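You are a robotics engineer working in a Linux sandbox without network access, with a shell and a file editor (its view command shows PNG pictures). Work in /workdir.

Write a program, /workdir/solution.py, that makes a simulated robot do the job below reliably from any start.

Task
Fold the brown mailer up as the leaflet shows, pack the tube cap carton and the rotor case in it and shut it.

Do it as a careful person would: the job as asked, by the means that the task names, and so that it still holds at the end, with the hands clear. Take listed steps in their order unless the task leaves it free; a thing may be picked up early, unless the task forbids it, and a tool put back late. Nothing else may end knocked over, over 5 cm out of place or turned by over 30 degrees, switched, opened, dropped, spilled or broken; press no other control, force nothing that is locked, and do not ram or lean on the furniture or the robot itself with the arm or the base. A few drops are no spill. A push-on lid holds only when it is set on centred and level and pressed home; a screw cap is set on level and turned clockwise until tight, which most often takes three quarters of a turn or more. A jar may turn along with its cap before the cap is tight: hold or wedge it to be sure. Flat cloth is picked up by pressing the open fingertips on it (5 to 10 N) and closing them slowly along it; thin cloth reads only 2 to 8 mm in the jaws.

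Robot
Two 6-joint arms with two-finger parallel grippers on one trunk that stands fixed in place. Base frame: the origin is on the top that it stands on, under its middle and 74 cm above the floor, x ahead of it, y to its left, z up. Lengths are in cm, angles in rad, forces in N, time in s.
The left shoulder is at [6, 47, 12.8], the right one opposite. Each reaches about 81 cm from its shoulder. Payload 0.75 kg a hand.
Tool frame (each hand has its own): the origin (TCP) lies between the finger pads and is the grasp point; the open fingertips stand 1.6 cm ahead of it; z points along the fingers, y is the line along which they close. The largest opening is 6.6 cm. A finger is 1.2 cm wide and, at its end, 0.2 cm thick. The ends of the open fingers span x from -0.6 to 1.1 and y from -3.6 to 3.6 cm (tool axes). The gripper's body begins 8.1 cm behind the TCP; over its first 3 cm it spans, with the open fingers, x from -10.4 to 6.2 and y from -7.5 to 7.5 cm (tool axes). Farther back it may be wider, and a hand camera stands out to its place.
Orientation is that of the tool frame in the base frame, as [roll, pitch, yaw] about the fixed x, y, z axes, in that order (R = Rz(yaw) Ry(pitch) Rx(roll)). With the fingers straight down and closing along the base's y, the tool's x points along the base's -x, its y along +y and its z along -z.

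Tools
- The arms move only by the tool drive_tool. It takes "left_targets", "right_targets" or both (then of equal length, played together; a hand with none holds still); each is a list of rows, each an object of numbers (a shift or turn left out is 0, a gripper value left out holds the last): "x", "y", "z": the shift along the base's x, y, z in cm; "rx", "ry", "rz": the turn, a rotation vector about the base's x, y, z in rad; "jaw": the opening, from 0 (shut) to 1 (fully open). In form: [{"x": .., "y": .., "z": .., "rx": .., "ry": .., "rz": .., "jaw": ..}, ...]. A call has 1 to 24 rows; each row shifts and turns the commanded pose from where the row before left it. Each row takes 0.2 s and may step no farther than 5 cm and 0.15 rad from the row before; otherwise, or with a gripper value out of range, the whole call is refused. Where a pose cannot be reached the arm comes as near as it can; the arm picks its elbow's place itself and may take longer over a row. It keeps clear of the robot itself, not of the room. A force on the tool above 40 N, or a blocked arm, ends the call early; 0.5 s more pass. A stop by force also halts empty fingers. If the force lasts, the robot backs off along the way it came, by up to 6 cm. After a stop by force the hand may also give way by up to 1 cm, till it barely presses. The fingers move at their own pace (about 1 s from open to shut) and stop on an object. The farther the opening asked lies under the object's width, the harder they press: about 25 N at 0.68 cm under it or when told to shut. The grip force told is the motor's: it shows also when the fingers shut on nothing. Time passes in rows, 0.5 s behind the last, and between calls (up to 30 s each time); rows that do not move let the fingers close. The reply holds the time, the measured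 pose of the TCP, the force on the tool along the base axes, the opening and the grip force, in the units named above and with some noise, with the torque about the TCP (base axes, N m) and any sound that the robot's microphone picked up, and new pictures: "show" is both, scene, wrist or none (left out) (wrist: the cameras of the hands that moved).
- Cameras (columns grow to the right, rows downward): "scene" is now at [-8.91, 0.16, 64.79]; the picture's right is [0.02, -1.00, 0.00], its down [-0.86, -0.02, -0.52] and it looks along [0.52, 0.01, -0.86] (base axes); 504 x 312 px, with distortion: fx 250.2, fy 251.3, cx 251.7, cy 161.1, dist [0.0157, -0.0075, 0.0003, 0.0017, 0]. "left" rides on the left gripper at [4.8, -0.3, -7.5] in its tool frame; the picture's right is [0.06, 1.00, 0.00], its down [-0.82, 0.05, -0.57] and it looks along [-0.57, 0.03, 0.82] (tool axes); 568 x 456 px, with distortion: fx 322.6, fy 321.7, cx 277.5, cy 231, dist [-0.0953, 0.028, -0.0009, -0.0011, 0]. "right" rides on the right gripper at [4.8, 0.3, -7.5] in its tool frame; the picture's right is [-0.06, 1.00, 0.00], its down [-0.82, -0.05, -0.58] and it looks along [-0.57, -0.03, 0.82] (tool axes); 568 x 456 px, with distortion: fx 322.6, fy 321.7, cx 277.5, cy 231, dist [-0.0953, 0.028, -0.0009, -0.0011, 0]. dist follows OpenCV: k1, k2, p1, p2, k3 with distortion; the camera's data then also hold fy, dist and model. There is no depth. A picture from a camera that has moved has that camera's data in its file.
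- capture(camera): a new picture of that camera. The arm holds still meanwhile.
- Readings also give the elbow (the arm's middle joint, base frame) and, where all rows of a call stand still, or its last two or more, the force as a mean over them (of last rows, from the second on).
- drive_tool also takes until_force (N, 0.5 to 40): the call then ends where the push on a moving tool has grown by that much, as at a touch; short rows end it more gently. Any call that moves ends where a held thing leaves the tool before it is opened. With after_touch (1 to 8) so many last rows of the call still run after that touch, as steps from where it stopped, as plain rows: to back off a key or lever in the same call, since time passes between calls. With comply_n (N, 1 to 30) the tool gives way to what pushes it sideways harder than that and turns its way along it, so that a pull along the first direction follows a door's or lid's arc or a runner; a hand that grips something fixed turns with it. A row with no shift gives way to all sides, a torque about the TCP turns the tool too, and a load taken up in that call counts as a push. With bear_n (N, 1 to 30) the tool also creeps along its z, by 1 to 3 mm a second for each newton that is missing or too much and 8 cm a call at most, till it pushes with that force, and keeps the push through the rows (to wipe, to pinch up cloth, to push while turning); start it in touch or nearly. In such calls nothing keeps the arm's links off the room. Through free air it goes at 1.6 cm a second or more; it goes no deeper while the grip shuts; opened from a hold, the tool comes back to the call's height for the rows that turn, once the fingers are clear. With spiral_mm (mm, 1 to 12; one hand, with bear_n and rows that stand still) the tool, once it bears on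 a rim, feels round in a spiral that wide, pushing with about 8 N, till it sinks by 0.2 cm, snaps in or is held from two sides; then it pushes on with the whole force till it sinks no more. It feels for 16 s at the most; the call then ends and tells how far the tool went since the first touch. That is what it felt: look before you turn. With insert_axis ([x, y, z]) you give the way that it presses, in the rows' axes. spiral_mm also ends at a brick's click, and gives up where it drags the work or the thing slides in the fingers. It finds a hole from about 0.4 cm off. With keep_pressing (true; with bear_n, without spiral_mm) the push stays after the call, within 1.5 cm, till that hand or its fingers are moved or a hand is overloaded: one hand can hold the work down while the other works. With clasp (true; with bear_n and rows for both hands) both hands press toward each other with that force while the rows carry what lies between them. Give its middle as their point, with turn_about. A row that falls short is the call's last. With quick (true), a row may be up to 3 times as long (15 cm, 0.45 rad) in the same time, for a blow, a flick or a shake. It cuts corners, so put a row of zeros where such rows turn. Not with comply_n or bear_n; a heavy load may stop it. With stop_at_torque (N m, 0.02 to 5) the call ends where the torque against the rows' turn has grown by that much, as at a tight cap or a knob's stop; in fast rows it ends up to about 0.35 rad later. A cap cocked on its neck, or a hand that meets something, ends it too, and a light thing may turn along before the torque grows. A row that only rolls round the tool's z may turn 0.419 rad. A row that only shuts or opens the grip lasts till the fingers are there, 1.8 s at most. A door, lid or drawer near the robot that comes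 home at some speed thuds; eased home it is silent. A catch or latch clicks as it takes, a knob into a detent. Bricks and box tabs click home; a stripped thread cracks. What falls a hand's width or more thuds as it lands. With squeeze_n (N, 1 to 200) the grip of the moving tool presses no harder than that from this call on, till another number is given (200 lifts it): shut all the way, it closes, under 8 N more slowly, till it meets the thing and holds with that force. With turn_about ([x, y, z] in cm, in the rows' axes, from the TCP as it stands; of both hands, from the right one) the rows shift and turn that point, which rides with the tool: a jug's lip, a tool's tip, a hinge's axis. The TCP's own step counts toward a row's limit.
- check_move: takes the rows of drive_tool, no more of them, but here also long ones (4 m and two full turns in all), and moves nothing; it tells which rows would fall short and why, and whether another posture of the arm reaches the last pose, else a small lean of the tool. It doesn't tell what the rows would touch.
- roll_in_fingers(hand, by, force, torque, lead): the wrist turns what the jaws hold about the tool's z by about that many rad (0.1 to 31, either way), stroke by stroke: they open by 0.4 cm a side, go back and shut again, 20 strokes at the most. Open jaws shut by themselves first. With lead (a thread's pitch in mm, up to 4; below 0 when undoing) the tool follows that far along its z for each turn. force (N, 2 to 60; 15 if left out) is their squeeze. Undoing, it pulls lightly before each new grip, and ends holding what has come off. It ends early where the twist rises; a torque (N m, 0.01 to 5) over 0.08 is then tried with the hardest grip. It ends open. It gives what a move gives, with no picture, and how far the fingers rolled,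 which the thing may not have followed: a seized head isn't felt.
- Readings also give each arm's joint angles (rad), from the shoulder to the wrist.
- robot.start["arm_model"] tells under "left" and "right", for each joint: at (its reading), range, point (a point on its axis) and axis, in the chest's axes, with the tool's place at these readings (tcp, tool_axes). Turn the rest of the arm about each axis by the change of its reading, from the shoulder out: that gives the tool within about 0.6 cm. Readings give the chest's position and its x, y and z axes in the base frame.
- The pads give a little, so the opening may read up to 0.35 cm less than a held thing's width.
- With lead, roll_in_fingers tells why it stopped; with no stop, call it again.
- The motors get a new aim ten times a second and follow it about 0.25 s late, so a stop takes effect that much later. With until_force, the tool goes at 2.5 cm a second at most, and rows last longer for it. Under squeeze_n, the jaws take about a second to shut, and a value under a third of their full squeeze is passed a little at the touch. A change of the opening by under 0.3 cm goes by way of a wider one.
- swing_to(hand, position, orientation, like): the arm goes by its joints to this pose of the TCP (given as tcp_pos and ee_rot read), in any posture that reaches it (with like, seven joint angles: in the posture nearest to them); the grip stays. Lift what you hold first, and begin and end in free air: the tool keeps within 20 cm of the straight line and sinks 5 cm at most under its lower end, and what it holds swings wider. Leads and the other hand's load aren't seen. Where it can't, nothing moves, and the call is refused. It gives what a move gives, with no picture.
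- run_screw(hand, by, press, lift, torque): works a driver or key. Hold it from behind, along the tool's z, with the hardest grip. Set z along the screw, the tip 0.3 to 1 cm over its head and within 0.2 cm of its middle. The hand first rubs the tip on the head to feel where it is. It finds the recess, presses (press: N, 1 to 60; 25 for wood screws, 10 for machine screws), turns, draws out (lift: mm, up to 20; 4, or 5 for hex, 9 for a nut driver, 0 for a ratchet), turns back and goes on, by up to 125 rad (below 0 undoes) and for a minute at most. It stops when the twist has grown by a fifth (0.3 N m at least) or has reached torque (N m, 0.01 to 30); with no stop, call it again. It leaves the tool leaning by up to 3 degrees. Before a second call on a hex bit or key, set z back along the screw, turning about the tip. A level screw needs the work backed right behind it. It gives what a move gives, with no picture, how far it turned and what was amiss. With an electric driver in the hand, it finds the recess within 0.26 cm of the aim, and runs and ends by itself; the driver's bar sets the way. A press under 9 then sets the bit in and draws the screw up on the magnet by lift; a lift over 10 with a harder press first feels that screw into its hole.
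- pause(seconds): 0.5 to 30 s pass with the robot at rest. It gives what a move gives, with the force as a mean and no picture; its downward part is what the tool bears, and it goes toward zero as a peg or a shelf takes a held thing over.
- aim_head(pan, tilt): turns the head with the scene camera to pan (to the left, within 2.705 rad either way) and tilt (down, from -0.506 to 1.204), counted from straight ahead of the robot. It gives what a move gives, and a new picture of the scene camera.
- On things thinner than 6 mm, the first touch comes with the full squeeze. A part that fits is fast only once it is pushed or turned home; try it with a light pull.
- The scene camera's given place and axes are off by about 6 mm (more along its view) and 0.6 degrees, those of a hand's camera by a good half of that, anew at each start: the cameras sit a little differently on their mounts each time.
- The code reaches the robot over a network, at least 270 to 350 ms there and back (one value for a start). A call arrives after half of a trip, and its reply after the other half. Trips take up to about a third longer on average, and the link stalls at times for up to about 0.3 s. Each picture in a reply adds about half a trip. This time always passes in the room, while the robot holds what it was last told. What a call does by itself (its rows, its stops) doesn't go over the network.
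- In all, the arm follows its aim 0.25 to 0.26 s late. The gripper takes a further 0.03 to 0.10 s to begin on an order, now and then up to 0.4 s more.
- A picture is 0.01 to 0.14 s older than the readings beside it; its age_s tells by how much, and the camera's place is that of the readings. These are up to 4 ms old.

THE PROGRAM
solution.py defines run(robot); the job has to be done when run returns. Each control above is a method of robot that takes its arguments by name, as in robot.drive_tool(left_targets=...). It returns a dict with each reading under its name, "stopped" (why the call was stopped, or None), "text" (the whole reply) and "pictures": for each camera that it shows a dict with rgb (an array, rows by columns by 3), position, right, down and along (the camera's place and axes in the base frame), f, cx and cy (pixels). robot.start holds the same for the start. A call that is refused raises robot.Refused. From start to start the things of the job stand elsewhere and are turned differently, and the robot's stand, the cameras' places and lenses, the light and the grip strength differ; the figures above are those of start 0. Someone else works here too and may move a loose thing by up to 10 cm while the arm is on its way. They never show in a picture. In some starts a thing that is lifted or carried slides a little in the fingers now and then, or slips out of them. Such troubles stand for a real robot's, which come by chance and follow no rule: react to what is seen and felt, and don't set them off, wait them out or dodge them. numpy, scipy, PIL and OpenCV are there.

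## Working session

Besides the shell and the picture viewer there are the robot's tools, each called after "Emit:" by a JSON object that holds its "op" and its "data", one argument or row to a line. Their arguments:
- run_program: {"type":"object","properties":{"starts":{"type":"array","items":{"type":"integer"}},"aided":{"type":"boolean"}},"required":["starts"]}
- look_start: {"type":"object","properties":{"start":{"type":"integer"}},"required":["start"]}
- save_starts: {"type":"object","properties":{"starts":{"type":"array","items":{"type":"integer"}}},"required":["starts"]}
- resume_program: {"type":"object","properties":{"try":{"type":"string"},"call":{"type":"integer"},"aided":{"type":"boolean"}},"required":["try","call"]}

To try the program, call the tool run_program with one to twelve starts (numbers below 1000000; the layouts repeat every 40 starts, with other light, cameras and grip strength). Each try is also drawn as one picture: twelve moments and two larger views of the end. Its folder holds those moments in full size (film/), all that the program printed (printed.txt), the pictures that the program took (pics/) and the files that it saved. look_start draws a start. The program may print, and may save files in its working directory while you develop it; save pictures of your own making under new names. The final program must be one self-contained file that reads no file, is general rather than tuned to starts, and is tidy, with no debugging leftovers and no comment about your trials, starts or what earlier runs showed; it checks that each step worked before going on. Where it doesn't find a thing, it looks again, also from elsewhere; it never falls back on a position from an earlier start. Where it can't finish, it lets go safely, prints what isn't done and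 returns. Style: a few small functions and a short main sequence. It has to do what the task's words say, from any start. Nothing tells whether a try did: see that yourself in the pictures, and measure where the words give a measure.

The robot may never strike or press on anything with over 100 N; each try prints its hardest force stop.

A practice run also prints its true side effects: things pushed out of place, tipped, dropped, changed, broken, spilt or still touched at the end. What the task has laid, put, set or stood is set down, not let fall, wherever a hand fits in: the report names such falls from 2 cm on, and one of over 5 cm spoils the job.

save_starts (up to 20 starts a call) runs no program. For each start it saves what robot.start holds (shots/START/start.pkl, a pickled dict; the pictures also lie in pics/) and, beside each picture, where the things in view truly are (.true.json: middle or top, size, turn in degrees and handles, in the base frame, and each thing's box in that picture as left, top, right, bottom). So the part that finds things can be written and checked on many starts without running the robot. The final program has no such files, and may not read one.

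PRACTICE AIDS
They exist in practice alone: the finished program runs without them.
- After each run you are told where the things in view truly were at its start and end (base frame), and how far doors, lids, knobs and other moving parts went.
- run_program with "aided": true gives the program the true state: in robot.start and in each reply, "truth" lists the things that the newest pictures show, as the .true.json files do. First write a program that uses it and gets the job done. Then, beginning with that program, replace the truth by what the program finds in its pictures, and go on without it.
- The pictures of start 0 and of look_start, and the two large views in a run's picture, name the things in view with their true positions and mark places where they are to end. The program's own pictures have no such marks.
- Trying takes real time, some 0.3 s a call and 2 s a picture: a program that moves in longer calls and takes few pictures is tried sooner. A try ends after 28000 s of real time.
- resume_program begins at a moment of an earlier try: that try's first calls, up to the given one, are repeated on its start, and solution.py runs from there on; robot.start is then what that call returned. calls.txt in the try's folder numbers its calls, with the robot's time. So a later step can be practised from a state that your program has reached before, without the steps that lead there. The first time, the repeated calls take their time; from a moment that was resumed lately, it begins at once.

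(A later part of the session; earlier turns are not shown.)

```bash
cd /workdir; ls; ls runs | tail -5
```

```text
pics
runs
shots
solution.py
start0
tools
v
052_start37
053_start37
054_start37
055_start37
056_start37
```

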